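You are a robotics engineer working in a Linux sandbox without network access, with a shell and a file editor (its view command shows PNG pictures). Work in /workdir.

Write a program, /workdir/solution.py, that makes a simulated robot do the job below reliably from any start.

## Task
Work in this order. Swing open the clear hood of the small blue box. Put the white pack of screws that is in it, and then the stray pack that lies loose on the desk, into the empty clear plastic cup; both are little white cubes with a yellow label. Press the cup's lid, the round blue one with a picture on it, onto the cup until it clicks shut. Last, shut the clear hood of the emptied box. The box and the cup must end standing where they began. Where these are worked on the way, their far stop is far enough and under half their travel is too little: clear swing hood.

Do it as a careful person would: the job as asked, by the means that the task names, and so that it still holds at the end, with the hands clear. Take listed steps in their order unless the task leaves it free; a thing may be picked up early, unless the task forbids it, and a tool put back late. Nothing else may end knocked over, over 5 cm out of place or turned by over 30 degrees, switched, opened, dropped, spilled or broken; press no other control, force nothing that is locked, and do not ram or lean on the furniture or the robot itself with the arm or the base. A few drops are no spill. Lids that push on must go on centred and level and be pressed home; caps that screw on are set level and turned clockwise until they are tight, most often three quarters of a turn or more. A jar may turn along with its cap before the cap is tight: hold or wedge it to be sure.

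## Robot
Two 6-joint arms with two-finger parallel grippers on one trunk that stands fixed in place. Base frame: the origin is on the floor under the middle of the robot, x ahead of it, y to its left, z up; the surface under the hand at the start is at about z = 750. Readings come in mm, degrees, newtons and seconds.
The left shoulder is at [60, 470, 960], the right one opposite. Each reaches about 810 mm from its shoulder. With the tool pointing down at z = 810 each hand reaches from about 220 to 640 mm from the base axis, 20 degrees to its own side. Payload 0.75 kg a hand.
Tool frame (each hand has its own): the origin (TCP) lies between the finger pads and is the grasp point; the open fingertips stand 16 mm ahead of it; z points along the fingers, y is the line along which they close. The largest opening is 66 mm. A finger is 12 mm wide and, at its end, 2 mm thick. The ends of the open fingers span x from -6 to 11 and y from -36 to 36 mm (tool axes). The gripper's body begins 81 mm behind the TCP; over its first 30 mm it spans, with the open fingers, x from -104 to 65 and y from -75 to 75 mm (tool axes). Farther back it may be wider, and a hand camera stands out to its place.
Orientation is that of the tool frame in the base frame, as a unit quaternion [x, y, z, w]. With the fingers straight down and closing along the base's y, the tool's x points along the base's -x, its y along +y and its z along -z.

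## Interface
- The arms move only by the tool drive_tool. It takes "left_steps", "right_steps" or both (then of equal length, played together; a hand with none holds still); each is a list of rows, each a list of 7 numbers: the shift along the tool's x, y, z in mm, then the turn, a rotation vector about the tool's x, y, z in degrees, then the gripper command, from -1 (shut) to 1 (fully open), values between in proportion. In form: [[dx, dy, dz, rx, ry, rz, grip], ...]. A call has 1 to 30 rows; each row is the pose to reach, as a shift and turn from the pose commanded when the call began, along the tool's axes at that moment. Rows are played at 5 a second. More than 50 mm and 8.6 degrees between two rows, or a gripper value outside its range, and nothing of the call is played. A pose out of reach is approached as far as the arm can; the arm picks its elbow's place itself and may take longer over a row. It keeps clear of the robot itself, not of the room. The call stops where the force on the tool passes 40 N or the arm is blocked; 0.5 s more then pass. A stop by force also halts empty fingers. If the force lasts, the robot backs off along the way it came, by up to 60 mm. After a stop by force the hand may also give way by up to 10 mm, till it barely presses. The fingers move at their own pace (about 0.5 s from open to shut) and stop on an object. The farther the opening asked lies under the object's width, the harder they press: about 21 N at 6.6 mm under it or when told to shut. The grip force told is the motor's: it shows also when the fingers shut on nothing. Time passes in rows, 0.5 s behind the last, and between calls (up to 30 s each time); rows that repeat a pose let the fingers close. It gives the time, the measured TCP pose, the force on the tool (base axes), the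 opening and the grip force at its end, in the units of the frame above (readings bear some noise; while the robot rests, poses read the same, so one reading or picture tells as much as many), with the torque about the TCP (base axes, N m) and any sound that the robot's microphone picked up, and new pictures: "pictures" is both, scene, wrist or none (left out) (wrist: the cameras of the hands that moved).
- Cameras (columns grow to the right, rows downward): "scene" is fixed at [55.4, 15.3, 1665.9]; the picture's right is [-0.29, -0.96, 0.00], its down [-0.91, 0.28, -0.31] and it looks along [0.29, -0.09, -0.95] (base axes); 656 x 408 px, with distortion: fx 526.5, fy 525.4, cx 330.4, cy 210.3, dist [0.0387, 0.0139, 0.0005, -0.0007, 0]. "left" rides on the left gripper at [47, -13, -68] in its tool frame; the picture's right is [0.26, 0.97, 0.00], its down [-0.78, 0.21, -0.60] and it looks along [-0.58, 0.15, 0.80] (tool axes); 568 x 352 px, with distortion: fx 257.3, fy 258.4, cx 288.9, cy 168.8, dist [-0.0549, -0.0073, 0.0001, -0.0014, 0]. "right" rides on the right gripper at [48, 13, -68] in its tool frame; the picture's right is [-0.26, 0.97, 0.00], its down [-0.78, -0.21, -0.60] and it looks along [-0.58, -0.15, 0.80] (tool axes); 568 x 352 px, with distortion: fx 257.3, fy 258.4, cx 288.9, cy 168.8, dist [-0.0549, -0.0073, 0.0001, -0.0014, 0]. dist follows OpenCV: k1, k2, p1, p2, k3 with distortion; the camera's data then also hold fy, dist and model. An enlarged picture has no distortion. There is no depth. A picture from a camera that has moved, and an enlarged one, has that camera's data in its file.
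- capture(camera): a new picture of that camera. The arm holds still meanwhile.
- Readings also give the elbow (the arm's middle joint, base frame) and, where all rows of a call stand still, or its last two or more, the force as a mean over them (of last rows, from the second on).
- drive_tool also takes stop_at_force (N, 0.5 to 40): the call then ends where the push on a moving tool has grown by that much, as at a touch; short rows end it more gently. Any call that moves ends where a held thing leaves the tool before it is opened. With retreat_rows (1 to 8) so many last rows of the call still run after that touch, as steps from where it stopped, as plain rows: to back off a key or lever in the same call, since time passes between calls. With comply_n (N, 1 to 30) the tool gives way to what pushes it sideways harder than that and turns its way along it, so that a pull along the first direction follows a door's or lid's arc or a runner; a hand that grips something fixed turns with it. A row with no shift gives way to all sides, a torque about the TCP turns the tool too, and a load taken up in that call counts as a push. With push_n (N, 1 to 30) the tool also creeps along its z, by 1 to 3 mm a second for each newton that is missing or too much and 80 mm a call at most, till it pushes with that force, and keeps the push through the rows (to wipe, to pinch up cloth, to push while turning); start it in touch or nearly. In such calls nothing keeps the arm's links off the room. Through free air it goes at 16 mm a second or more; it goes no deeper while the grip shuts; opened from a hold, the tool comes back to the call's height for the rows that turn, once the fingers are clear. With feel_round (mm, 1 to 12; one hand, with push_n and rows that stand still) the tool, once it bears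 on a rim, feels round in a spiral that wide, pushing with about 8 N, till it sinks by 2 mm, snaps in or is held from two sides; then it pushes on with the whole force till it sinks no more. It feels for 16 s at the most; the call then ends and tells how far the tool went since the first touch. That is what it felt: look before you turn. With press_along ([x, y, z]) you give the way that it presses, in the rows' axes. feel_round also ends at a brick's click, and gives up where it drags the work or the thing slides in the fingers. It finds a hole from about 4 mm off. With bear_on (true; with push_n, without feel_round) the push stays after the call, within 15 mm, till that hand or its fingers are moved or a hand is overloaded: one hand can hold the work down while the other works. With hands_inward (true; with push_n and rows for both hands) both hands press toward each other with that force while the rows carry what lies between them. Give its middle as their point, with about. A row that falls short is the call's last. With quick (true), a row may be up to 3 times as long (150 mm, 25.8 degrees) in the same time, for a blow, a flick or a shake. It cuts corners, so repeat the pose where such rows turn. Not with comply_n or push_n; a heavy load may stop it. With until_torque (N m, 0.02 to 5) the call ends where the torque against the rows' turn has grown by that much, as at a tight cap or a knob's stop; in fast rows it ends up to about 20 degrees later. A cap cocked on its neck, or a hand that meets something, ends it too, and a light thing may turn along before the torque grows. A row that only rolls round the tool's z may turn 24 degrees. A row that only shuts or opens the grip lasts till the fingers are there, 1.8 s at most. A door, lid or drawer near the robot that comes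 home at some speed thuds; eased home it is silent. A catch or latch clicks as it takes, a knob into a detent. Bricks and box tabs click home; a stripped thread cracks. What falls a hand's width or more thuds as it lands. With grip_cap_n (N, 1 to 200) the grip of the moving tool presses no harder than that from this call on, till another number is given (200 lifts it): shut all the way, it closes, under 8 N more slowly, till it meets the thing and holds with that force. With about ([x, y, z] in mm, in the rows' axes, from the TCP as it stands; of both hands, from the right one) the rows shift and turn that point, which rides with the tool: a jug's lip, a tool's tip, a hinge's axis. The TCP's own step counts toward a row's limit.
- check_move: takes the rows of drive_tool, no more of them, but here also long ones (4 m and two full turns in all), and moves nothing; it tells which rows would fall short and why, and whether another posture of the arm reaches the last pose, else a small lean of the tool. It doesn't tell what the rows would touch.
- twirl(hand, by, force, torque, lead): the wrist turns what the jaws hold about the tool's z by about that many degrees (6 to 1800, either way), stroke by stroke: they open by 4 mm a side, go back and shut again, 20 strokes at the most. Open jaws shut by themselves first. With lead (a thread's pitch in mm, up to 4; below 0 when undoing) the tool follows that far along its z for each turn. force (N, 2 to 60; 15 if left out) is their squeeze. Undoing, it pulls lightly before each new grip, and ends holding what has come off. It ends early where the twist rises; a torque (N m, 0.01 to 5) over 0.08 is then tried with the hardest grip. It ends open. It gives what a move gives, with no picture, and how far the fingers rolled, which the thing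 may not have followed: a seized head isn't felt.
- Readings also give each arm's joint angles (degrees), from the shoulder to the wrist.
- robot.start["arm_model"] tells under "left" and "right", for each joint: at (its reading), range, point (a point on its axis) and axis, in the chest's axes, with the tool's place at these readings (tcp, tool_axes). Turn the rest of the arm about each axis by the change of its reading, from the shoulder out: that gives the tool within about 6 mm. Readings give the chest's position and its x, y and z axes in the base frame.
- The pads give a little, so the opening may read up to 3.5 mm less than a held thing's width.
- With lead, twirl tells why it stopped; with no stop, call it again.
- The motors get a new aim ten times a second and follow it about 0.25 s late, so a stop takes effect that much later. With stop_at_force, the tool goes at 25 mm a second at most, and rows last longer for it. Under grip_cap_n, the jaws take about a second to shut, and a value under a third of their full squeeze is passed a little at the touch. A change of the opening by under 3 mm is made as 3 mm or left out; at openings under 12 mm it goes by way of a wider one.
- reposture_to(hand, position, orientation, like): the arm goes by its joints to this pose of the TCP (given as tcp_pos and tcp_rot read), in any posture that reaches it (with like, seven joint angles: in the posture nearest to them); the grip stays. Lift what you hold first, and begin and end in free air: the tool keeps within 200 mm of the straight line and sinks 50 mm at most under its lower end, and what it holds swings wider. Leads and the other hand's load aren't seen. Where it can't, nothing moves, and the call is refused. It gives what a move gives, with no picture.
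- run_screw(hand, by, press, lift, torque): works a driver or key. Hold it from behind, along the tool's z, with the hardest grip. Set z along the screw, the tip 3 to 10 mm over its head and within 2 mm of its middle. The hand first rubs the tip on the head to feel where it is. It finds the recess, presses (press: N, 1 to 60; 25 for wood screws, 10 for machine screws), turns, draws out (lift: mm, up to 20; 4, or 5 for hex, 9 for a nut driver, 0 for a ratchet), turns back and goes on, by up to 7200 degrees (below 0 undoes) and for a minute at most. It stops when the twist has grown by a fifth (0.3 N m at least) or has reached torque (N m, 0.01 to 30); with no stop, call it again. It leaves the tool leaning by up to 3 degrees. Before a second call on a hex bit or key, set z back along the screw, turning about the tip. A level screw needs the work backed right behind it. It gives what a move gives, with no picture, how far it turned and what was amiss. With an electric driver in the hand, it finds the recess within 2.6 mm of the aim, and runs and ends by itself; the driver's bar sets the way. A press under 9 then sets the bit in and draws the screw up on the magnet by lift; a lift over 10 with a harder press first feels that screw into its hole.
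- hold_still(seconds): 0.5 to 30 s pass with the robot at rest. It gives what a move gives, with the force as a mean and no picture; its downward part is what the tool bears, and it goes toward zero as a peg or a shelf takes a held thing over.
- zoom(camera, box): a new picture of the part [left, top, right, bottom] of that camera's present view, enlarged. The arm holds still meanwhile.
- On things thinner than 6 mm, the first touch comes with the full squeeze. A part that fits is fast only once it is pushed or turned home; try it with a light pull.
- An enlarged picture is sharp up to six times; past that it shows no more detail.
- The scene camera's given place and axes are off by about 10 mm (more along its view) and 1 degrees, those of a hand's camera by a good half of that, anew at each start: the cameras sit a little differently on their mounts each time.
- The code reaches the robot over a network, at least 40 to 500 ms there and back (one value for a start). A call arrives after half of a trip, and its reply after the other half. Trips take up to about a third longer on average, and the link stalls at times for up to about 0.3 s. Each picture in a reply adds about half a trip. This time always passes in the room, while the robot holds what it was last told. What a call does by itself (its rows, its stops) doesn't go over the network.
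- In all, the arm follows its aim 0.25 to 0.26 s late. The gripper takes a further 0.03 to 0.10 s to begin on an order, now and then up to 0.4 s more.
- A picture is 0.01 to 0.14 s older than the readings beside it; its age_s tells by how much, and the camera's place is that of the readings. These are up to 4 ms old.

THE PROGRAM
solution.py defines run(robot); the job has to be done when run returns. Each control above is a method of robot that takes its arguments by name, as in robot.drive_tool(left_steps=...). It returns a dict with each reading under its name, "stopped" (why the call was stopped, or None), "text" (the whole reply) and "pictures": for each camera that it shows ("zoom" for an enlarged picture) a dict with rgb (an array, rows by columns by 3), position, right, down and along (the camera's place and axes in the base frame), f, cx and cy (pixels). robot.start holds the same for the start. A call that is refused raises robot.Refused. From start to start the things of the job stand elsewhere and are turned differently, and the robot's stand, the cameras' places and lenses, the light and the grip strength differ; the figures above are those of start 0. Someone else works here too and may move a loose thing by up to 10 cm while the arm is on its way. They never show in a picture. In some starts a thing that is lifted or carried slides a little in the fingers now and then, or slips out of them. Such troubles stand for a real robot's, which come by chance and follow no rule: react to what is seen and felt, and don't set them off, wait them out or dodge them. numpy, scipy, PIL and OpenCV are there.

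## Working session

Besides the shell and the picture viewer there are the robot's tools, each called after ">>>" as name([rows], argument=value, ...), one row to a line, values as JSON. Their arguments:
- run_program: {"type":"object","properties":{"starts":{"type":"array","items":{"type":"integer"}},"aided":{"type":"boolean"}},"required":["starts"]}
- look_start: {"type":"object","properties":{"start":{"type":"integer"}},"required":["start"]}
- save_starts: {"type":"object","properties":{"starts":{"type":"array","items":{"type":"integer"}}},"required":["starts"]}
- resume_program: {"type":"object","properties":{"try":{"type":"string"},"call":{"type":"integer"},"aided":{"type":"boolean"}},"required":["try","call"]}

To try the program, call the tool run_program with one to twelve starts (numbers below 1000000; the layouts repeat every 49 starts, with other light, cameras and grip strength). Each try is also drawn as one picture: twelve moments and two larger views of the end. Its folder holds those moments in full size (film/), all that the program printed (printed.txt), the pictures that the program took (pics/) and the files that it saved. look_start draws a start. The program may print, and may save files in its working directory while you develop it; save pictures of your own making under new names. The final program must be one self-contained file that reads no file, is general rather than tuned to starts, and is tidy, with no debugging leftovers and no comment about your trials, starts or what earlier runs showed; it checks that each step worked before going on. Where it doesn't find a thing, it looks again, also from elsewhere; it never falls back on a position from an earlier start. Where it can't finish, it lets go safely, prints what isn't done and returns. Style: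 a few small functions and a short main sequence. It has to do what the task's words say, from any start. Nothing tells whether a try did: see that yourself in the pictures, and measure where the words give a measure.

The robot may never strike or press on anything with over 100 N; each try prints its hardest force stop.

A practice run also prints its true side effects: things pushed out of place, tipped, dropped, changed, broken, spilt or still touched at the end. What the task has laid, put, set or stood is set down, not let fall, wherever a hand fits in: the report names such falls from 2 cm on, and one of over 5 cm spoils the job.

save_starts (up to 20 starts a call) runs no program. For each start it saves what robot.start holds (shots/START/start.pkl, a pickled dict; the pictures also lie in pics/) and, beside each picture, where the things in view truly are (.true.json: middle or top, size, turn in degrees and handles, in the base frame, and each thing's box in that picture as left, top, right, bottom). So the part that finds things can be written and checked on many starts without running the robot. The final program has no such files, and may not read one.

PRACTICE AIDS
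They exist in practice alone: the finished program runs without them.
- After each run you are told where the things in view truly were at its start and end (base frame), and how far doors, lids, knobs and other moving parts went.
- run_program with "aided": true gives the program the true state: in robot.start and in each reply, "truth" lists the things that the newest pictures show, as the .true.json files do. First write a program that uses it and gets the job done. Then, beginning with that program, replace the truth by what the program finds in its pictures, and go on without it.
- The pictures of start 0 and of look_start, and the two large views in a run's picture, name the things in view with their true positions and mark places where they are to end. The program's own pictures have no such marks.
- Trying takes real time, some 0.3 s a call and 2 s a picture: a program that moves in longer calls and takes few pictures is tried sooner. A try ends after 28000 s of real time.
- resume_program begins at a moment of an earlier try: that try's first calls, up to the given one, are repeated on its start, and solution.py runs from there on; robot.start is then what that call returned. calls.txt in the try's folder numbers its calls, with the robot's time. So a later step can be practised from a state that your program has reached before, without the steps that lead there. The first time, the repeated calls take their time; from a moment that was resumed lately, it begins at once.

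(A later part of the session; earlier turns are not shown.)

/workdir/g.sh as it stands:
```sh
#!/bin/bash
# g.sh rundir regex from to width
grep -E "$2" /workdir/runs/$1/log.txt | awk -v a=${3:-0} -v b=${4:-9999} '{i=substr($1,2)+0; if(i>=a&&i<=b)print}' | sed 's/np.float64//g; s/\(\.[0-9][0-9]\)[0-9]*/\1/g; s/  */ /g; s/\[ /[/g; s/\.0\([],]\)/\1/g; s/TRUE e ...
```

>>> run_program(starts=[1263,1307,1284,1320,1311,1280,1323,1293,1298,1303,1304,1306], aided=true)

```text
start 1263: the program ran to its end; ended at 532 s after 295 calls; force stops 0; side effects: none; picture: runs/063_start1263/film.png
truly, at the start (base frame, mm): clear swing hood middle [518.0, 125.0, 803.0], turned to -0.0 degrees (shut 0.0, open 72.0); sealed pack of screws middle [517.0, 125.0, 765.0], turned -90.0 degrees; clear water cup middle [398.0, 132.0, 795.0], turned -132.0 degrees; sealed pack of screws middle [434.0, -133.0, 761.0], turned 80.0 degrees; blue cup lid middle [480.0, -200.0, 863.0], turned -90.0 degrees; white talc bottle middle [480.0, -200.0, 803.0], turned -90.0 degrees; blue bottle cap middle [588.0, 329.0, 1061.0], turned -50.0 degrees; blue swing-hood box middle [529.0, 125.0, 772.0], turned -90.0 degrees; large water bottle middle [588.0, 329.0, 907.0], turned -50.0 degrees; loudspeaker module middle [584.0, -118.0, 755.0], turned -87.0 degrees; white phone battery middle [633.0, -96.0, 755.0], turned -87.0 degrees; opened grey phone middle [647.0, -95.0, 753.0], turned -87.0 degrees; used tissue wad middle [646.0, -151.0, 753.0]; red precision screwdriver middle [659.0, 4.0, 754.0], turned -131.0 degrees; black main board middle [696.0, -92.0, 755.0], turned -87.0 degrees
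truly, at the end (base frame, mm): clear swing hood middle [515.0, 126.0, 803.0], turned to -0.0 degrees (shut 0.0, open 72.0); sealed pack of screws middle [398.0, 130.0, 781.0], turned -119.0 degrees; clear water cup middle [399.0, 131.0, 795.0], turned -131.0 degrees; sealed pack of screws middle [396.0, 130.0, 803.0], turned 55.0 degrees; blue bottle cap middle [588.0, 329.0, 1061.0], turned -50.0 degrees; large water bottle middle [588.0, 329.0, 907.0], turned -50.0 degrees; blue cup lid middle [399.0, 131.0, 840.0], turned -60.0 degrees; black head mount plate middle [574.0, -445.0, 758.0], turned -86.0 degrees
truly, parts that move: clear swing hood turns from 0 (shut) to 72 (open) degrees: -0 at the start, -0 to 72 on the way, -0 at the end; watch bracelet end turns from 0 (shut) to 100 (open) degrees: -0 at the start, -0 to -0 on the way, -0 at the end
Done.

start 1307: the program ran to its end; ended at 852 s after 373 calls; force stops 0; side effects: none; picture: runs/063_start1307/film.png
truly, at the start (base frame, mm): clear swing hood middle [518.0, 125.0, 803.0], turned to -0.0 degrees (shut 0.0, open 72.0); sealed pack of screws middle [517.0, 125.0, 765.0], turned -90.0 degrees; clear water cup middle [407.0, 31.0, 795.0], turned -165.0 degrees; sealed pack of screws middle [317.0, -154.0, 761.0], turned 102.0 degrees; blue cup lid middle [480.0, -200.0, 863.0], turned -90.0 degrees; white talc bottle middle [480.0, -200.0, 803.0], turned -90.0 degrees; blue swing-hood box middle [529.0, 125.0, 772.0], turned -90.0 degrees; large water bottle middle [588.0, 329.0, 907.0], turned -50.0 degrees; loudspeaker module middle [584.0, -118.0, 755.0], turned -87.0 degrees; white phone battery middle [633.0, -96.0, 755.0], turned -87.0 degrees; red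 precision screwdriver middle [659.0, 4.0, 754.0], turned -131.0 degrees; used tissue wad middle [646.0, -151.0, 753.0]; opened grey phone middle [647.0, -95.0, 753.0], turned -87.0 degrees
truly, at the end (base frame, mm): clear swing hood middle [515.0, 130.0, 803.0], turned to -0.0 degrees (shut 0.0, open 72.0); sealed pack of screws middle [411.0, 37.0, 802.0], turned -27.0 degrees; clear water cup middle [409.0, 34.0, 795.0], turned -158.0 degrees; large water bottle middle [588.0, 329.0, 907.0], turned -50.0 degrees; black head mount plate middle [574.0, -445.0, 758.0], turned -86.0 degrees; light blue taped cable middle [586.0, -603.0, 713.0]
truly, parts that move: clear swing hood turns from 0 (shut) to 72 (open) degrees: -0 at the start, -0 to 72 on the way, -0 at the end; watch bracelet end turns from 0 (shut) to 100 (open) degrees: -0 at the start, -0 to -0 on the way, -0 at the end
Trouble: there is no room for the pack
Trouble: the pack is not where it was
Trouble: the stray is not where it was
Done.

start 1284: the program ran to its end; ended at 673 s after 374 calls; force stops 0; side effects: none; picture: runs/063_start1284/film.png
truly, at the start (base frame, mm): clear swing hood middle [468.0, 25.0, 803.0], turned to -0.0 degrees (shut 0.0, open 72.0); sealed pack of screws middle [467.0, 25.0, 765.0], turned -90.0 degrees; clear water cup middle [307.0, -84.0, 795.0], turned 75.0 degrees; sealed pack of screws middle [284.0, -200.0, 761.0], turned -172.0 degrees; large water bottle middle [538.0, 229.0, 907.0], turned -50.0 degrees; blue cup lid middle [430.0, -300.0, 863.0], turned -90.0 degrees; blue swing-hood box middle [479.0, 25.0, 772.0], turned -90.0 degrees; white talc bottle middle [430.0, -300.0, 803.0], turned -90.0 degrees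; red precision screwdriver middle [609.0, -96.0, 754.0], turned -131.0 degrees; steel wristwatch middle [732.0, 12.0, 899.0], turned -62.0 degrees; loudspeaker module middle [534.0, -218.0, 755.0], turned -87.0 degrees; small black screwdriver middle [654.0, -7.0, 753.0], turned 58.0 degrees; watch bracelet end middle [760.0, 28.0, 897.0], turned to -0.0 degrees (shut 0.0, open 100.0); blue pry stick middle [673.0, -35.0, 753.0], turned -120.0 degrees; clear tool bag middle [675.0, -31.0, 755.0]
truly, at the end (base frame, mm): clear swing hood middle [470.0, 27.0, 803.0], turned to -0.0 degrees (shut 0.0, open 72.0); clear water cup middle [307.0, -83.0, 795.0], turned 67.0 degrees; blue bottle cap middle [538.0, 229.0, 1061.0], turned -50.0 degrees; black head mount plate middle [524.0, -545.0, 758.0], turned -86.0 degrees; large water bottle middle [538.0, 229.0, 907.0], turned -50.0 degrees; short side strap middle [522.0, -509.0, 757.0]; white talc bottle cap middle [430.0, -300.0, 855.0], turned -90.0 degrees; black head strap middle [568.0, -547.0, 759.0]; white talc bottle middle [430.0, -300.0, 803.0], turned -90.0 degrees; light blue taped cable middle [536.0, -703.0, 713.0]
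truly, parts that move: clear swing hood turns from 0 (shut) to 72 (open) degrees: -0 at the start, -0 to 72 on the way, -0 at the end; watch bracelet end turns from 0 (shut) to 100 (open) degrees: -0 at the start, -0 to -0 on the way, -0 at the end; warmer switch slides from 0 (shut) to 16 (open) mm: -0 at the start, -0 to -0 on the way, -0 at the end
Trouble: the lid lies askew
Done.

start 1320: the program ran to its end; ended at 559 s after 310 calls; force stops 0; side effects: none; picture: runs/063_start1320/film.png
truly, at the start (base frame, mm): clear swing hood middle [418.0, 125.0, 803.0], turned to -0.0 degrees (shut 0.0, open 72.0); sealed pack of screws middle [417.0, 125.0, 765.0], turned -90.0 degrees; clear water cup middle [293.0, 18.0, 795.0], turned 40.0 degrees; sealed pack of screws middle [369.0, -142.0, 761.0], turned 100.0 degrees; blue cup lid middle [380.0, -200.0, 863.0], turned -90.0 degrees; white talc bottle middle [380.0, -200.0, 803.0], turned -90.0 degrees; blue bottle cap middle [488.0, 329.0, 1061.0], turned -50.0 degrees; large water bottle middle [488.0, 329.0, 907.0], turned -50.0 degrees; loudspeaker module middle [484.0, -118.0, 755.0], turned -87.0 degrees; blue swing-hood box middle [429.0, 125.0, 772.0], turned -90.0 degrees; white phone battery middle [533.0, -96.0, 755.0], turned -87.0 degrees; used tissue wad middle [546.0, -151.0, 753.0]; opened grey phone middle [547.0, -95.0, 753.0], turned -87.0 degrees; green main board middle [566.0, -250.0, 755.0], turned 112.0 degrees; red precision screwdriver middle [559.0, 4.0, 754.0], turned -131.0 degrees; black main board middle [596.0, -92.0, 755.0], turned -87.0 degrees
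truly, at the end (base frame, mm): clear swing hood middle [421.0, 123.0, 803.0], turned to -0.0 degrees (shut 0.0, open 72.0); clear water cup middle [294.0, 19.0, 795.0], turned 56.0 degrees; sealed pack of screws middle [295.0, 22.0, 802.0], turned -9.0 degrees; large water bottle middle [488.0, 329.0, 907.0], turned -50.0 degrees; black head mount plate middle [474.0, -445.0, 758.0], turned -86.0 degrees; light blue taped cable middle [486.0, -603.0, 713.0]; short side strap middle [472.0, -409.0, 757.0]; black head strap middle [518.0, -447.0, 759.0]
truly, parts that move: clear swing hood turns from 0 (shut) to 72 (open) degrees: -0 at the start, -0 to 72 on the way, -0 at the end; watch bracelet end turns from 0 (shut) to 100 (open) degrees: -0 at the start, -0 to -0 on the way, -0 at the end; warmer switch slides from 0 (shut) to 16 (open) mm: -0 at the start, -0 to -0 on the way, -0 at the end
Done.

start 1311: the program ran to its end; ended at 549 s after 265 calls; force stops 0; side effects: none; picture: runs/063_start1311/film.png
truly, at the start (base frame, mm): clear swing hood middle [518.0, 75.0, 803.0], turned to -0.0 degrees (shut 0.0, open 72.0); sealed pack of screws middle [517.0, 75.0, 765.0], turned -90.0 degrees; clear water cup middle [551.0, -303.0, 795.0], turned -74.0 degrees; sealed pack of screws middle [423.0, -248.0, 761.0], turned 44.0 degrees; blue cup lid middle [480.0, -250.0, 863.0], turned -90.0 degrees; white talc bottle middle [480.0, -250.0, 803.0], turned -90.0 degrees; blue bottle cap middle [588.0, 279.0, 1061.0], turned -50.0 degrees; blue swing-hood box middle [529.0, 75.0, 772.0], turned -90.0 degrees; large water bottle middle [588.0, 279.0, 907.0], turned -50.0 degrees
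truly, at the end (base frame, mm): clear swing hood middle [521.0, 74.0, 803.0], turned to -0.0 degrees (shut 0.0, open 72.0); sealed pack of screws middle [550.0, -302.0, 781.0], turned 151.0 degrees; clear water cup middle [549.0, -302.0, 795.0], turned -68.0 degrees; sealed pack of screws middle [552.0, -302.0, 803.0], turned 58.0 degrees; blue bottle cap middle [588.0, 279.0, 1061.0], turned -50.0 degrees; large water bottle middle [588.0, 279.0, 907.0], turned -50.0 degrees; black head mount plate middle [574.0, -495.0, 758.0], turned -86.0 degrees; short side strap middle [572.0, -459.0, 757.0]; white talc bottle cap middle [480.0, -250.0, 855.0], turned -90.0 degrees; blue cup lid middle [549.0, -302.0, 840.0], turned -150.0 degrees; black head strap middle [618.0, -497.0, 759.0]; light blue taped cable middle [586.0, -653.0, 713.0]
truly, parts that move: clear swing hood turns from 0 (shut) to 72 (open) degrees: -0 at the start, -0 to 72 on the way, -0 at the end; watch bracelet end turns from 0 (shut) to 100 (open) degrees: -0 at the start, -0 to -0 on the way, -0 at the end; grey phone power key slides from 0 (shut) to 1 (open) mm: -0 at the start, -0 to -0 on the way, -0 at the end
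Done.

start 1280: the program ran to its end; ended at 428 s after 234 calls; force stops 0; side effects: none; picture: runs/063_start1280/film.png
truly, at the start (base frame, mm): clear swing hood middle [468.0, 125.0, 803.0], turned to -0.0 degrees (shut 0.0, open 72.0); sealed pack of screws middle [467.0, 125.0, 765.0], turned -90.0 degrees; clear water cup middle [396.0, -81.0, 795.0], turned -2.0 degrees; sealed pack of screws middle [346.0, -263.0, 761.0], turned 82.0 degrees; blue cup lid middle [430.0, -200.0, 863.0], turned -90.0 degrees; blue bottle cap middle [538.0, 329.0, 1061.0], turned -50.0 degrees; white talc bottle middle [430.0, -200.0, 803.0], turned -90.0 degrees; blue swing-hood box middle [479.0, 125.0, 772.0], turned -90.0 degrees; large water bottle middle [538.0, 329.0, 907.0], turned -50.0 degrees; loudspeaker module middle [534.0, -118.0, 755.0], turned -87.0 degrees; red precision screwdriver middle [609.0, 4.0, 754.0], turned -131.0 degrees; white phone battery middle [583.0, -96.0, 755.0], turned -87.0 degrees; used tissue wad middle [596.0, -151.0, 753.0]; opened grey phone middle [597.0, -95.0, 753.0], turned -87.0 degrees; steel wristwatch middle [732.0, 112.0, 899.0], turned -62.0 degrees; green main board middle [616.0, -250.0, 755.0], turned 112.0 degrees
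truly, at the end (base frame, mm): clear swing hood middle [469.0, 114.0, 803.0], turned to -0.0 degrees (shut 0.0, open 72.0); clear water cup middle [396.0, -79.0, 795.0], turned -3.0 degrees; blue bottle cap middle [538.0, 329.0, 1061.0], turned -50.0 degrees; large water bottle middle [538.0, 329.0, 907.0], turned -50.0 degrees; black head mount plate middle [524.0, -445.0, 758.0], turned -86.0 degrees; light blue taped cable middle [536.0, -603.0, 713.0]; short side strap middle [522.0, -409.0, 757.0]; black head strap middle [568.0, -447.0, 759.0]
truly, parts that move: clear swing hood turns from 0 (shut) to 72 (open) degrees: -0 at the start, -0 to 72 on the way, -0 at the end; watch bracelet end turns from 0 (shut) to 100 (open) degrees: -0 at the start, -0 to -0 on the way, -0 at the end
Done.

start 1323: the program ran to its end; ended at 990 s after 385 calls; force stops 0; side effects: water cup tipped; water cup was pushed out of place; water cup was dropped, not set down; picture: runs/063_start1323/film.png
truly, at the start (base frame, mm): clear swing hood middle [418.0, 75.0, 803.0], turned to -0.0 degrees (shut 0.0, open 72.0); sealed pack of screws middle [417.0, 75.0, 765.0], turned -90.0 degrees; clear water cup middle [337.0, 113.0, 795.0], turned -91.0 degrees; sealed pack of screws middle [289.0, -217.0, 761.0], turned -124.0 degrees; blue bottle cap middle [488.0, 279.0, 1061.0], turned -50.0 degrees; large water bottle middle [488.0, 279.0, 907.0], turned -50.0 degrees; blue cup lid middle [380.0, -250.0, 863.0], turned -90.0 degrees; blue swing-hood box middle [429.0, 75.0, 772.0], turned -90.0 degrees; white talc bottle middle [380.0, -250.0, 803.0], turned -90.0 degrees; steel wristwatch middle [682.0, 63.0, 899.0], turned -62.0 degrees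; loudspeaker module middle [484.0, -168.0, 755.0], turned -87.0 degrees; red precision screwdriver middle [559.0, -46.0, 754.0], turned -131.0 degrees; watch bracelet end middle [710.0, 78.0, 897.0], turned to -0.0 degrees (shut 0.0, open 100.0); white phone battery middle [533.0, -146.0, 755.0], turned -87.0 degrees; small black screwdriver middle [604.0, 43.0, 753.0], turned 58.0 degrees; opened grey phone middle [547.0, -145.0, 753.0], turned -87.0 degrees
truly, at the end (base frame, mm): clear swing hood middle [429.0, 69.0, 797.0], turned to 72.0 degrees (shut 0.0, open 72.0); sealed pack of screws middle [303.0, -517.0, 773.0], turned 114.0 degrees; clear water cup middle [286.0, -525.0, 773.0], turned -73.0 degrees; sealed pack of screws middle [277.0, -530.0, 771.0], turned -66.0 degrees; blue bottle cap middle [488.0, 279.0, 1061.0], turned -50.0 degrees; large water bottle middle [488.0, 279.0, 907.0], turned -50.0 degrees; black head mount plate middle [474.0, -494.0, 758.0], turned -86.0 degrees; short side strap middle [472.0, -459.0, 757.0]; black head strap middle [518.0, -496.0, 759.0]; light blue taped cable middle [486.0, -653.0, 713.0]; white talc bottle cap middle [379.0, -249.0, 855.0], turned -85.0 degrees; white talc bottle middle [379.0, -249.0, 803.0], turned -85.0 degrees
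truly, parts that move: clear swing hood turns from 0 (shut) to 72 (open) degrees: -0 at the start, -0 to 72 on the way, 72 at the end; watch bracelet end turns from 0 (shut) to 100 (open) degrees: -0 at the start, -0 to -0 on the way, -0 at the end; warmer switch slides from 0 (shut) to 16 (open) mm: -0 at the start, -0 to -0 on the way, -0 at the end; black phone power key slides from 0 (shut) to 1 (open) mm: -0 at the start, -0 to -0 on the way, -0 at the end
Trouble: the cup is not where it was
Trouble: the cup is not where it was
The lid does not show.
The lid does not show.
Trouble: a thing is not to be seen
The cup does not show.
Trouble: a thing is not to be seen
The lid does not show.
Trouble: the cup is not where it was
The lid does not show.
Trouble: a thing is not to be seen
Not done: press the lid onto the cup, bring the cup back, shut the hood, leave the cup where it began

start 1293: the program ran to its end; ended at 448 s after 235 calls; force stops 0; side effects: none; picture: runs/063_start1293/film.png
truly, at the start (base frame, mm): clear swing hood middle [468.0, 75.0, 803.0], turned to -0.0 degrees (shut 0.0, open 72.0); sealed pack of screws middle [467.0, 75.0, 765.0], turned -90.0 degrees; clear water cup middle [396.0, -175.0, 795.0], turned -158.0 degrees; sealed pack of screws middle [308.0, -216.0, 761.0], turned 57.0 degrees; blue cup lid middle [430.0, -250.0, 863.0], turned -90.0 degrees; blue bottle cap middle [538.0, 279.0, 1061.0], turned -50.0 degrees; white talc bottle middle [430.0, -250.0, 803.0], turned -90.0 degrees; blue swing-hood box middle [479.0, 75.0, 772.0], turned -90.0 degrees; large water bottle middle [538.0, 279.0, 907.0], turned -50.0 degrees; red precision screwdriver middle [609.0, -46.0, 754.0], turned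 -131.0 degrees; loudspeaker module middle [534.0, -168.0, 755.0], turned -87.0 degrees; short side strap middle [522.0, -459.0, 757.0]; steel wristwatch middle [732.0, 63.0, 899.0], turned -62.0 degrees; used tissue wad middle [596.0, -201.0, 753.0]; green main board middle [616.0, -300.0, 755.0], turned 112.0 degrees; black head mount plate middle [524.0, -494.0, 758.0], turned -86.0 degrees
truly, at the end (base frame, mm): clear swing hood middle [466.0, 76.0, 803.0], turned to -0.0 degrees (shut 0.0, open 72.0); clear water cup middle [396.0, -178.0, 795.0], turned -165.0 degrees; blue bottle cap middle [538.0, 279.0, 1061.0], turned -50.0 degrees; large water bottle middle [538.0, 279.0, 907.0], turned -50.0 degrees; black head mount plate middle [524.0, -494.0, 758.0], turned -86.0 degrees; short side strap middle [522.0, -459.0, 757.0]; black head strap middle [568.0, -496.0, 759.0]; light blue taped cable middle [536.0, -653.0, 713.0]; white talc bottle cap middle [430.0, -250.0, 855.0], turned -90.0 degrees; white talc bottle middle [430.0, -250.0, 803.0], turned -90.0 degrees
truly, parts that move: clear swing hood turns from 0 (shut) to 72 (open) degrees: -0 at the start, -0 to 72 on the way, -0 at the end; watch bracelet end turns from 0 (shut) to 100 (open) degrees: -0 at the start, -0 to -0 on the way, -0 at the end
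Done.

start 1298: the program ran to its end; ended at 573 s after 296 calls; force stops 0; side effects: none; picture: runs/063_start1298/film.png
truly, at the start (base frame, mm): clear swing hood middle [518.0, 75.0, 803.0], turned to -0.0 degrees (shut 0.0, open 72.0); sealed pack of screws middle [517.0, 75.0, 765.0], turned -90.0 degrees; clear water cup middle [566.0, -44.0, 795.0], turned -1.0 degrees; sealed pack of screws middle [282.0, -263.0, 761.0], turned -31.0 degrees; blue cup lid middle [480.0, -250.0, 863.0], turned -90.0 degrees; white talc bottle middle [480.0, -250.0, 803.0], turned -90.0 degrees; large water bottle middle [588.0, 279.0, 907.0], turned -50.0 degrees; blue swing-hood box middle [529.0, 75.0, 772.0], turned -90.0 degrees
truly, at the end (base frame, mm): clear swing hood middle [516.0, 74.0, 803.0], turned to -0.0 degrees (shut 0.0, open 72.0); large water bottle middle [588.0, 279.0, 907.0], turned -50.0 degrees; black head mount plate middle [574.0, -495.0, 758.0], turned -86.0 degrees; short side strap middle [572.0, -459.0, 757.0]; white talc bottle cap middle [480.0, -250.0, 855.0], turned -90.0 degrees; light blue taped cable middle [586.0, -653.0, 713.0]; black head strap middle [618.0, -497.0, 759.0]
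truly, parts that move: clear swing hood turns from 0 (shut) to 72 (open) degrees: -0 at the start, -0 to 72 on the way, -0 at the end; watch bracelet end turns from 0 (shut) to 100 (open) degrees: -0 at the start, -0 to -0 on the way, -0 at the end
Done.

start 1303: the program ran to its end; ended at 710 s after 315 calls; force stops 0; side effects: none; picture: runs/063_start1303/film.png
truly, at the start (base frame, mm): clear swing hood middle [518.0, 125.0, 803.0], turned to -0.0 degrees (shut 0.0, open 72.0); sealed pack of screws middle [517.0, 125.0, 765.0], turned -90.0 degrees; clear water cup middle [437.0, -28.0, 795.0], turned 163.0 degrees; sealed pack of screws middle [438.0, -252.0, 761.0], turned -149.0 degrees; blue cup lid middle [480.0, -200.0, 863.0], turned -90.0 degrees; white talc bottle middle [480.0, -200.0, 803.0], turned -90.0 degrees; blue swing-hood box middle [529.0, 125.0, 772.0], turned -90.0 degrees; loudspeaker module middle [584.0, -118.0, 755.0], turned -87.0 degrees; large water bottle middle [588.0, 329.0, 907.0], turned -50.0 degrees; used tissue wad middle [646.0, -151.0, 753.0]; white phone battery middle [633.0, -96.0, 755.0], turned -87.0 degrees; short side strap middle [572.0, -409.0, 757.0]; opened grey phone middle [647.0, -95.0, 753.0], turned -87.0 degrees; green main board middle [666.0, -250.0, 755.0], turned 112.0 degrees; black head mount plate middle [574.0, -445.0, 758.0], turned -86.0 degrees; red precision screwdriver middle [659.0, 4.0, 754.0], turned -131.0 degrees
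truly, at the end (base frame, mm): clear swing hood middle [518.0, 126.0, 803.0], turned to -0.0 degrees (shut 0.0, open 72.0); clear water cup middle [437.0, -31.0, 795.0], turned 157.0 degrees; large water bottle middle [588.0, 329.0, 907.0], turned -50.0 degrees; black head mount plate middle [574.0, -445.0, 758.0], turned -86.0 degrees; light blue taped cable middle [586.0, -603.0, 713.0]; short side strap middle [572.0, -409.0, 757.0]
truly, parts that move: clear swing hood turns from 0 (shut) to 72 (open) degrees: -0 at the start, -0 to 72 on the way, -0 at the end; watch bracelet end turns from 0 (shut) to 100 (open) degrees: -0 at the start, -0 to -0 on the way, -0 at the end
Trouble: the stray is not where it was
Done.

start 1304: the program ran to its end; ended at 702 s after 308 calls; force stops 0; side effects: none; picture: runs/063_start1304/film.png
truly, at the start (base frame, mm): clear swing hood middle [518.0, 25.0, 803.0], turned to -0.0 degrees (shut 0.0, open 72.0); sealed pack of screws middle [517.0, 25.0, 765.0], turned -90.0 degrees; clear water cup middle [457.0, -217.0, 795.0], turned -51.0 degrees; sealed pack of screws middle [355.0, -293.0, 761.0], turned 66.0 degrees; blue cup lid middle [480.0, -300.0, 863.0], turned -90.0 degrees; blue bottle cap middle [588.0, 229.0, 1061.0], turned -50.0 degrees; white talc bottle middle [480.0, -300.0, 803.0], turned -90.0 degrees; blue swing-hood box middle [529.0, 25.0, 772.0], turned -90.0 degrees; large water bottle middle [588.0, 229.0, 907.0], turned -50.0 degrees; loudspeaker module middle [584.0, -218.0, 755.0], turned -87.0 degrees; red precision screwdriver middle [659.0, -96.0, 754.0], turned -131.0 degrees; white phone battery middle [633.0, -196.0, 755.0], turned -87.0 degrees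; used tissue wad middle [646.0, -251.0, 753.0]; opened grey phone middle [647.0, -195.0, 753.0], turned -87.0 degrees; steel wristwatch middle [782.0, 12.0, 899.0], turned -62.0 degrees
truly, at the end (base frame, mm): clear swing hood middle [519.0, 24.0, 803.0], turned to -0.0 degrees (shut 0.0, open 72.0); clear water cup middle [457.0, -217.0, 795.0], turned -52.0 degrees; blue bottle cap middle [588.0, 229.0, 1061.0], turned -50.0 degrees; white talc bottle cap middle [480.0, -300.0, 855.0], turned -90.0 degrees; black head mount plate middle [574.0, -545.0, 758.0], turned -86.0 degrees; short side strap middle [572.0, -509.0, 757.0]; large water bottle middle [588.0, 229.0, 907.0], turned -50.0 degrees; white talc bottle middle [480.0, -300.0, 803.0], turned -90.0 degrees; black head strap middle [618.0, -547.0, 759.0]
truly, parts that move: clear swing hood turns from 0 (shut) to 72 (open) degrees: -0 at the start, -0 to 72 on the way, -0 at the end; warmer switch slides from 0 (shut) to 16 (open) mm: -0 at the start, -0 to -0 on the way, -0 at the end; watch bracelet end turns from 0 (shut) to 100 (open) degrees: -0 at the start, -0 to -0 on the way, -0 at the end
Trouble: the pack is not where it was
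Done.

start 1306: the program ran to its end; ended at 508 s after 247 calls; force stops 0; side effects: none; picture: runs/063_start1306/film.png
truly, at the start (base frame, mm): clear swing hood middle [468.0, 125.0, 803.0], turned to -0.0 degrees (shut 0.0, open 72.0); sealed pack of screws middle [467.0, 125.0, 765.0], turned -90.0 degrees; clear water cup middle [316.0, -211.0, 795.0], turned -62.0 degrees; sealed pack of screws middle [445.0, -295.0, 761.0], turned 64.0 degrees; blue cup lid middle [430.0, -200.0, 863.0], turned -90.0 degrees; white talc bottle middle [430.0, -200.0, 803.0], turned -90.0 degrees; blue bottle cap middle [538.0, 329.0, 1061.0], turned -50.0 degrees; blue swing-hood box middle [479.0, 125.0, 772.0], turned -90.0 degrees; large water bottle middle [538.0, 329.0, 907.0], turned -50.0 degrees; loudspeaker module middle [534.0, -118.0, 755.0], turned -87.0 degrees; red precision screwdriver middle [609.0, 4.0, 754.0], turned -131.0 degrees; short side strap middle [522.0, -409.0, 757.0]; used tissue wad middle [596.0, -151.0, 753.0]; green main board middle [616.0, -250.0, 755.0], turned 112.0 degrees; white phone battery middle [583.0, -96.0, 755.0], turned -87.0 degrees; black head mount plate middle [524.0, -445.0, 758.0], turned -86.0 degrees
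truly, at the end (base frame, mm): clear swing hood middle [467.0, 122.0, 803.0], turned to -0.0 degrees (shut 0.0, open 72.0); clear water cup middle [312.0, -211.0, 795.0], turned -60.0 degrees; blue bottle cap middle [538.0, 329.0, 1061.0], turned -50.0 degrees; large water bottle middle [538.0, 329.0, 907.0], turned -50.0 degrees; black head mount plate middle [524.0, -445.0, 758.0], turned -86.0 degrees; short side strap middle [522.0, -409.0, 757.0]; light blue taped cable middle [536.0, -603.0, 713.0]; black head strap middle [568.0, -447.0, 759.0]; blue cup lid middle [312.0, -211.0, 840.0], turned -74.0 degrees
truly, parts that move: clear swing hood turns from 0 (shut) to 72 (open) degrees: -0 at the start, -0 to 72 on the way, -0 at the end; watch bracelet end turns from 0 (shut) to 100 (open) degrees: -0 at the start, -0 to -0 on the way, -0 at the end
Done.
```

```bash
cd /workdir; python au.py 063 | cut -c1-260; ./g.sh 063_start1323 "TROUBLE" 0 999 260 | head -3
```

```text
063_start1263 lift 0 tilt {'cup': 2} off {'box': 3} lid [([0, -1, 45], 0)] press [] ['214:snap', '257:click'] []
063_start1280 lift 1.0 tilt {} off {'cup': 2, 'box': 11} lid [([1, 0, 45], 0)] press [] ['181:snap', '223:click'] []
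063_start1284 lift 0 tilt {'cup': 3, 'lid': 7} off {'box': 2} lid [([0, -3, 47], 3), ([0, 0, 46], 1)] press ['16'] ['295:snap', '337:click'] [('207', 'the lid lies askew ')]
063_start1293 lift 0 tilt {} off {'cup': 3, 'box': 2} lid [([0, 0, 45], 0)] press [] ['183:snap', '224:click'] []
063_start1298 lift 1.0 tilt {'cup': 2, 'lid': 2} off {'cup': 3, 'box': 2} lid [([-1, 0, 46], 1)] press ['8'] ['220:snap', '285:click'] []
063_start1303 lift 0 tilt {} off {'cup': 3} lid [([1, -1, 45], 1)] press [] ['259:snap', '304:click'] [('156', 'the stray is not where it was ')]
063_start1304 lift 1.0 tilt {} off {} lid [([0, 0, 46], 0)] press ['12'] ['258:snap', '297:click'] [('110', 'the pack is not where it was ')]
063_start1306 lift 0 tilt {} off {'cup': 4, 'box': 3} lid [([0, 0, 46], 0)] press ['19'] ['196:snap', '236:click'] []
063_start1307 lift 0 tilt {'cup': 2, 'lid': 2} off {'cup': 3, 'box': 5} lid [([0, 0, 45], 0)] press [] ['293:snap', '334:click'] [('103', 'there is no room for the pack '), ('144', 'the pack is not where it was '), ('218', 'the stray is not where it was ')]
063_start1311 lift 1.0 tilt {} off {'cup': 2, 'box': 3} lid [([-1, 0, 46], 0)] press ['8'] ['214:snap', '254:click'] []
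063_start1320 lift 0 tilt {'cup': 3} off {'box': 3} lid [([1, -1, 46], 0)] press ['16'] ['231:snap', '272:click'] []
063_start1323 lift 0 tilt {'cup': 86, 'lid': 180, 'talc': 10} off {'cup': 640, 'box': 9} lid [] press [] ['228:thud'] [('173', 'the cup is not where it was '), ('205', 'the cup is not where it was '), ('250', 'a thing is not to be seen '), ('285', 'a thing is 
[173] TROUBLE the cup is not where it was [('hood', 72, [416, 69, 788]), ('screws', [380, -64, 807], 7), ('cup', [379, -65, 821], 0), ('screws', [382, -63, 829], 8), ('lid', [380, -250, 863], 0)]
[205] TROUBLE the cup is not where it was [('hood', 72, [416, 69, 788]), ('screws', [390, -211, 877], 16), ('cup', [389, -205, 889], 23), ('screws', [387, -204, 898], 16), ('lid', [402, -175, 754], 180)]
[250] TROUBLE a thing is not to be seen [('hood', 72, [416, 69, 788]), ('screws', [303, -517, 773], 79), ('cup', [286, -525, 773], 85), ('screws', [277, -530, 771], 90), ('lid', [402, -175, 754], 180)]
```

```bash
cd /workdir && ./g.sh 063_start1323 "." 140 176 220 | head -150
```

```text
[140] right sight cup [369.7 -52.3 838.4] [0.4 -0.3 0. ] [] 0.67
[140] -> [369.4 -52.9 839.5] off [0.2 -0. 0.2 3.3 -1.7 -1.1] e [-1.6 8.1] 
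[141] incup pack 0 0.95 0.68 [('hood', 72, [416, 69, 788]), ('screws', [371, -60, 783], 6), ('cup', [371, -61, 795], 0), ('screws', [289, -217, 761], 0), ('lid', [380, -250, 863], 0)]
[142] right move [370.3 -51.8 930. ] err [-0.4 -1.5 -2.1] [-0.1 0.1 -0.2] F [-1.7 -1.1 -8.9] w 65.9
[144] right swing [221.6 -160.7 930. ] err [0.7 0.6 3.7] low 928.9
[145] right move [221.6 -160.7 926. ] err [-0.5 -0.9 1.3] [0.2 -0.3 -0.1] F [1.7 2.4 7. ] w 65.9
[145] right mount 7 [3.3 5.1 -4.6] 0.79
[146] right sight pack [287.9 -211.5 771.6] [-1.6 0.3 -34.2] [] 0.86
[146] -> [287.8 -211.5 771.5] off [0.2 -0. 0.2 3.3 -1.7 -1.1] e [-1.2 5.5] 
[147] right move [268.3 -198.8 858.4] err [0.2 1.7 1.4] [0.3 -0.1 -0. ] F [-0.1 3.2 7.7] w 65.9
[148] right sight pack [288.7 -211.4 770.5] [-1.5 0.7 -34.1] [] 0.86
[148] -> [288.9 -212.5 771.5] off [0.2 -0.2 0.4 3.1 -1.8 -1.2] e [-0.1 4.5] 
[149] right move [279.1 -206.1 815. ] err [-0.8 0.3 0.6] [0. -0.1 -0. ] F [1.1 4. 6.7] w 65.9
[150] right sight pack [289.4 -212.2 770.4] [-1.3 0. -33.8] [] 0.85
[150] -> [289.8 -212.3 771.5] off [0.2 -0.2 0.4 3.1 -1.9 -1.2] e [0.8 4.7] 
[151] right move [284.6 -208.8 796.6] err [-1.3 -0.2 -0. ] [-0.2 -0.2 0. ] F [1.6 4.6 6.9] w 44.0
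[152] right move [288.9 -211.7 777.3] err [0.3 -0.5 -0.8] [0.1 -0. 0.1] F [0.1 3.3 5.1] w 44.0
[153] right grip 0 16 -> 25.2 14.7
[154] right move [279.2 -205.2 825.7] err [0.4 0.4 1.9] [0.2 0.1 -0.1] F [-0.1 -2.3 -10.6] w 25.2
[155] right move [279.6 -204.8 930. ] err [-0.3 0.1 0.5] [0.3 -0.2 0.2] F [0.5 -1.2 -11.4] w 25.2
[157] right swing [451.2 -109.1 949.5] err [1. -1.6 -2.2] low 932.7
[158] right move [451.2 -109.1 949.5] err [-0.7 1.2 -2.7] [0.1 0.6 -0. ] F [12.4 10.2 0.1] w 25.2
[159] right sight cup [370. -56.2 839.1] [-0.5 0.1 0. ] [] 0.65
[159] -> [369.9 -56. 839.5] off [0.2 -0.2 0.5 3.1 -1.9 -1.2] e [-1.1 5. ] 
[160] right move [369.9 -56. 894.5] err [-1.9 0.8 -3.4] [-0.3 0.3 0.7] F [7. 7.3 4.3] w 25.2
[161] right sight cup [368.2 -56. 840.6] [2.4 -1.6 0. ] [] 0.52
[161] -> [366.2 -56.2 839.5] off [0.3 -0.2 0.5 3.2 -1.7 -1.6] e [-4.8 4.8] 
[162] right move [367.8 -53.4 875.5] err [-0.4 -0. 3. ] [0.1 -0.2 0.1] F [2.7 2.7 5.7] w 25.2
[163] right move [367.8 -53.4 875.5] err [0.4 -0.2 0.6] [0.1 -0.3 0.1] F [1.6 4.8 6.5] w 25.2
[164] right move [367.8 -53.4 851.5] err [0.2 -1. -0.3] [0.1 0.2 -0. ] F [0.4 0.3 5.7] w 25.2
[164] drop [('hood', 72, [416, 69, 788]), ('screws', [372, -60, 782], 6), ('cup', [371, -61, 795], 1), ('screws', [369, -65, 838], 14), ('lid', [380, -250, 863], 0)]
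[165] right grip 32.2 200 -> 31.8 0.1
[166] right move [367.8 -53.4 885.5] err [-1.4 -1.2 -6.5] [-0.4 0.5 0.1] F [-1.1 -2.1 -9.9] w 31.8
[167] right move [366.2 -56.2 901.5] err [-0.8 -0. -1.5] [-0.2 0.2 0.1] F [1.2 0.1 -8.9] w 32.6
[168] right sight cup [365.9 -39. 839.6] [4.1 2.2 -0. ] [] 0.27
[169] incup stray 0 0.59 0.61 [('hood', 72, [416, 69, 788]), ('screws', [370, -61, 835], 7), ('cup', [369, -61, 849], 0), ('screws', [372, -59, 857], 7), ('lid', [380, -250, 863], 0)]
[170] right move [358.3 -70.1 929.5] err [0.2 0.1 0.8] [0.4 -0.2 -0.1] F [14.8 19.3 -0.9] w 32.9
[171] right sight cup [375.8 -58.4 842.3] [4.3 -4. 0.3] [] 0.4
[171] -> [375. -58.8 839.5] off [0.3 -0.2 0.6 3.3 -1.5 -1.6] e [13. 16.2] 
[172] right move [375. -58.8 874.5] err [0.3 -0.2 -1.5] [-0.2 0.4 -0.4] F [-14. -15.8 0.7] w 33.3
[173] right sight cup [386.1 -56.5 840.4] [-1.6 2. -0. ] [] 0.26
[173] TROUBLE the cup is not where it was [('hood', 72, [416, 69, 788]), ('screws', [380, -64, 807], 7), ('cup', [379, -65, 821], 0), ('screws', [382, -63, 829], 8), ('lid', [380, -250, 863], 0)]
[174] right move [375.7 -58.8 933. ] err [-0.6 -1.9 -5.6] [-0.8 0.5 0.3] F [-0.4 -0.2 -10.1] w 33.7
[175] right swing [236.9 -240.3 1010. ] err [-0.1 -0.1 6.6] low 940.02
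[176] right swing [280. -600.1 1040. ] err [-1.6 0.1 -4.5] low 1018.23
```

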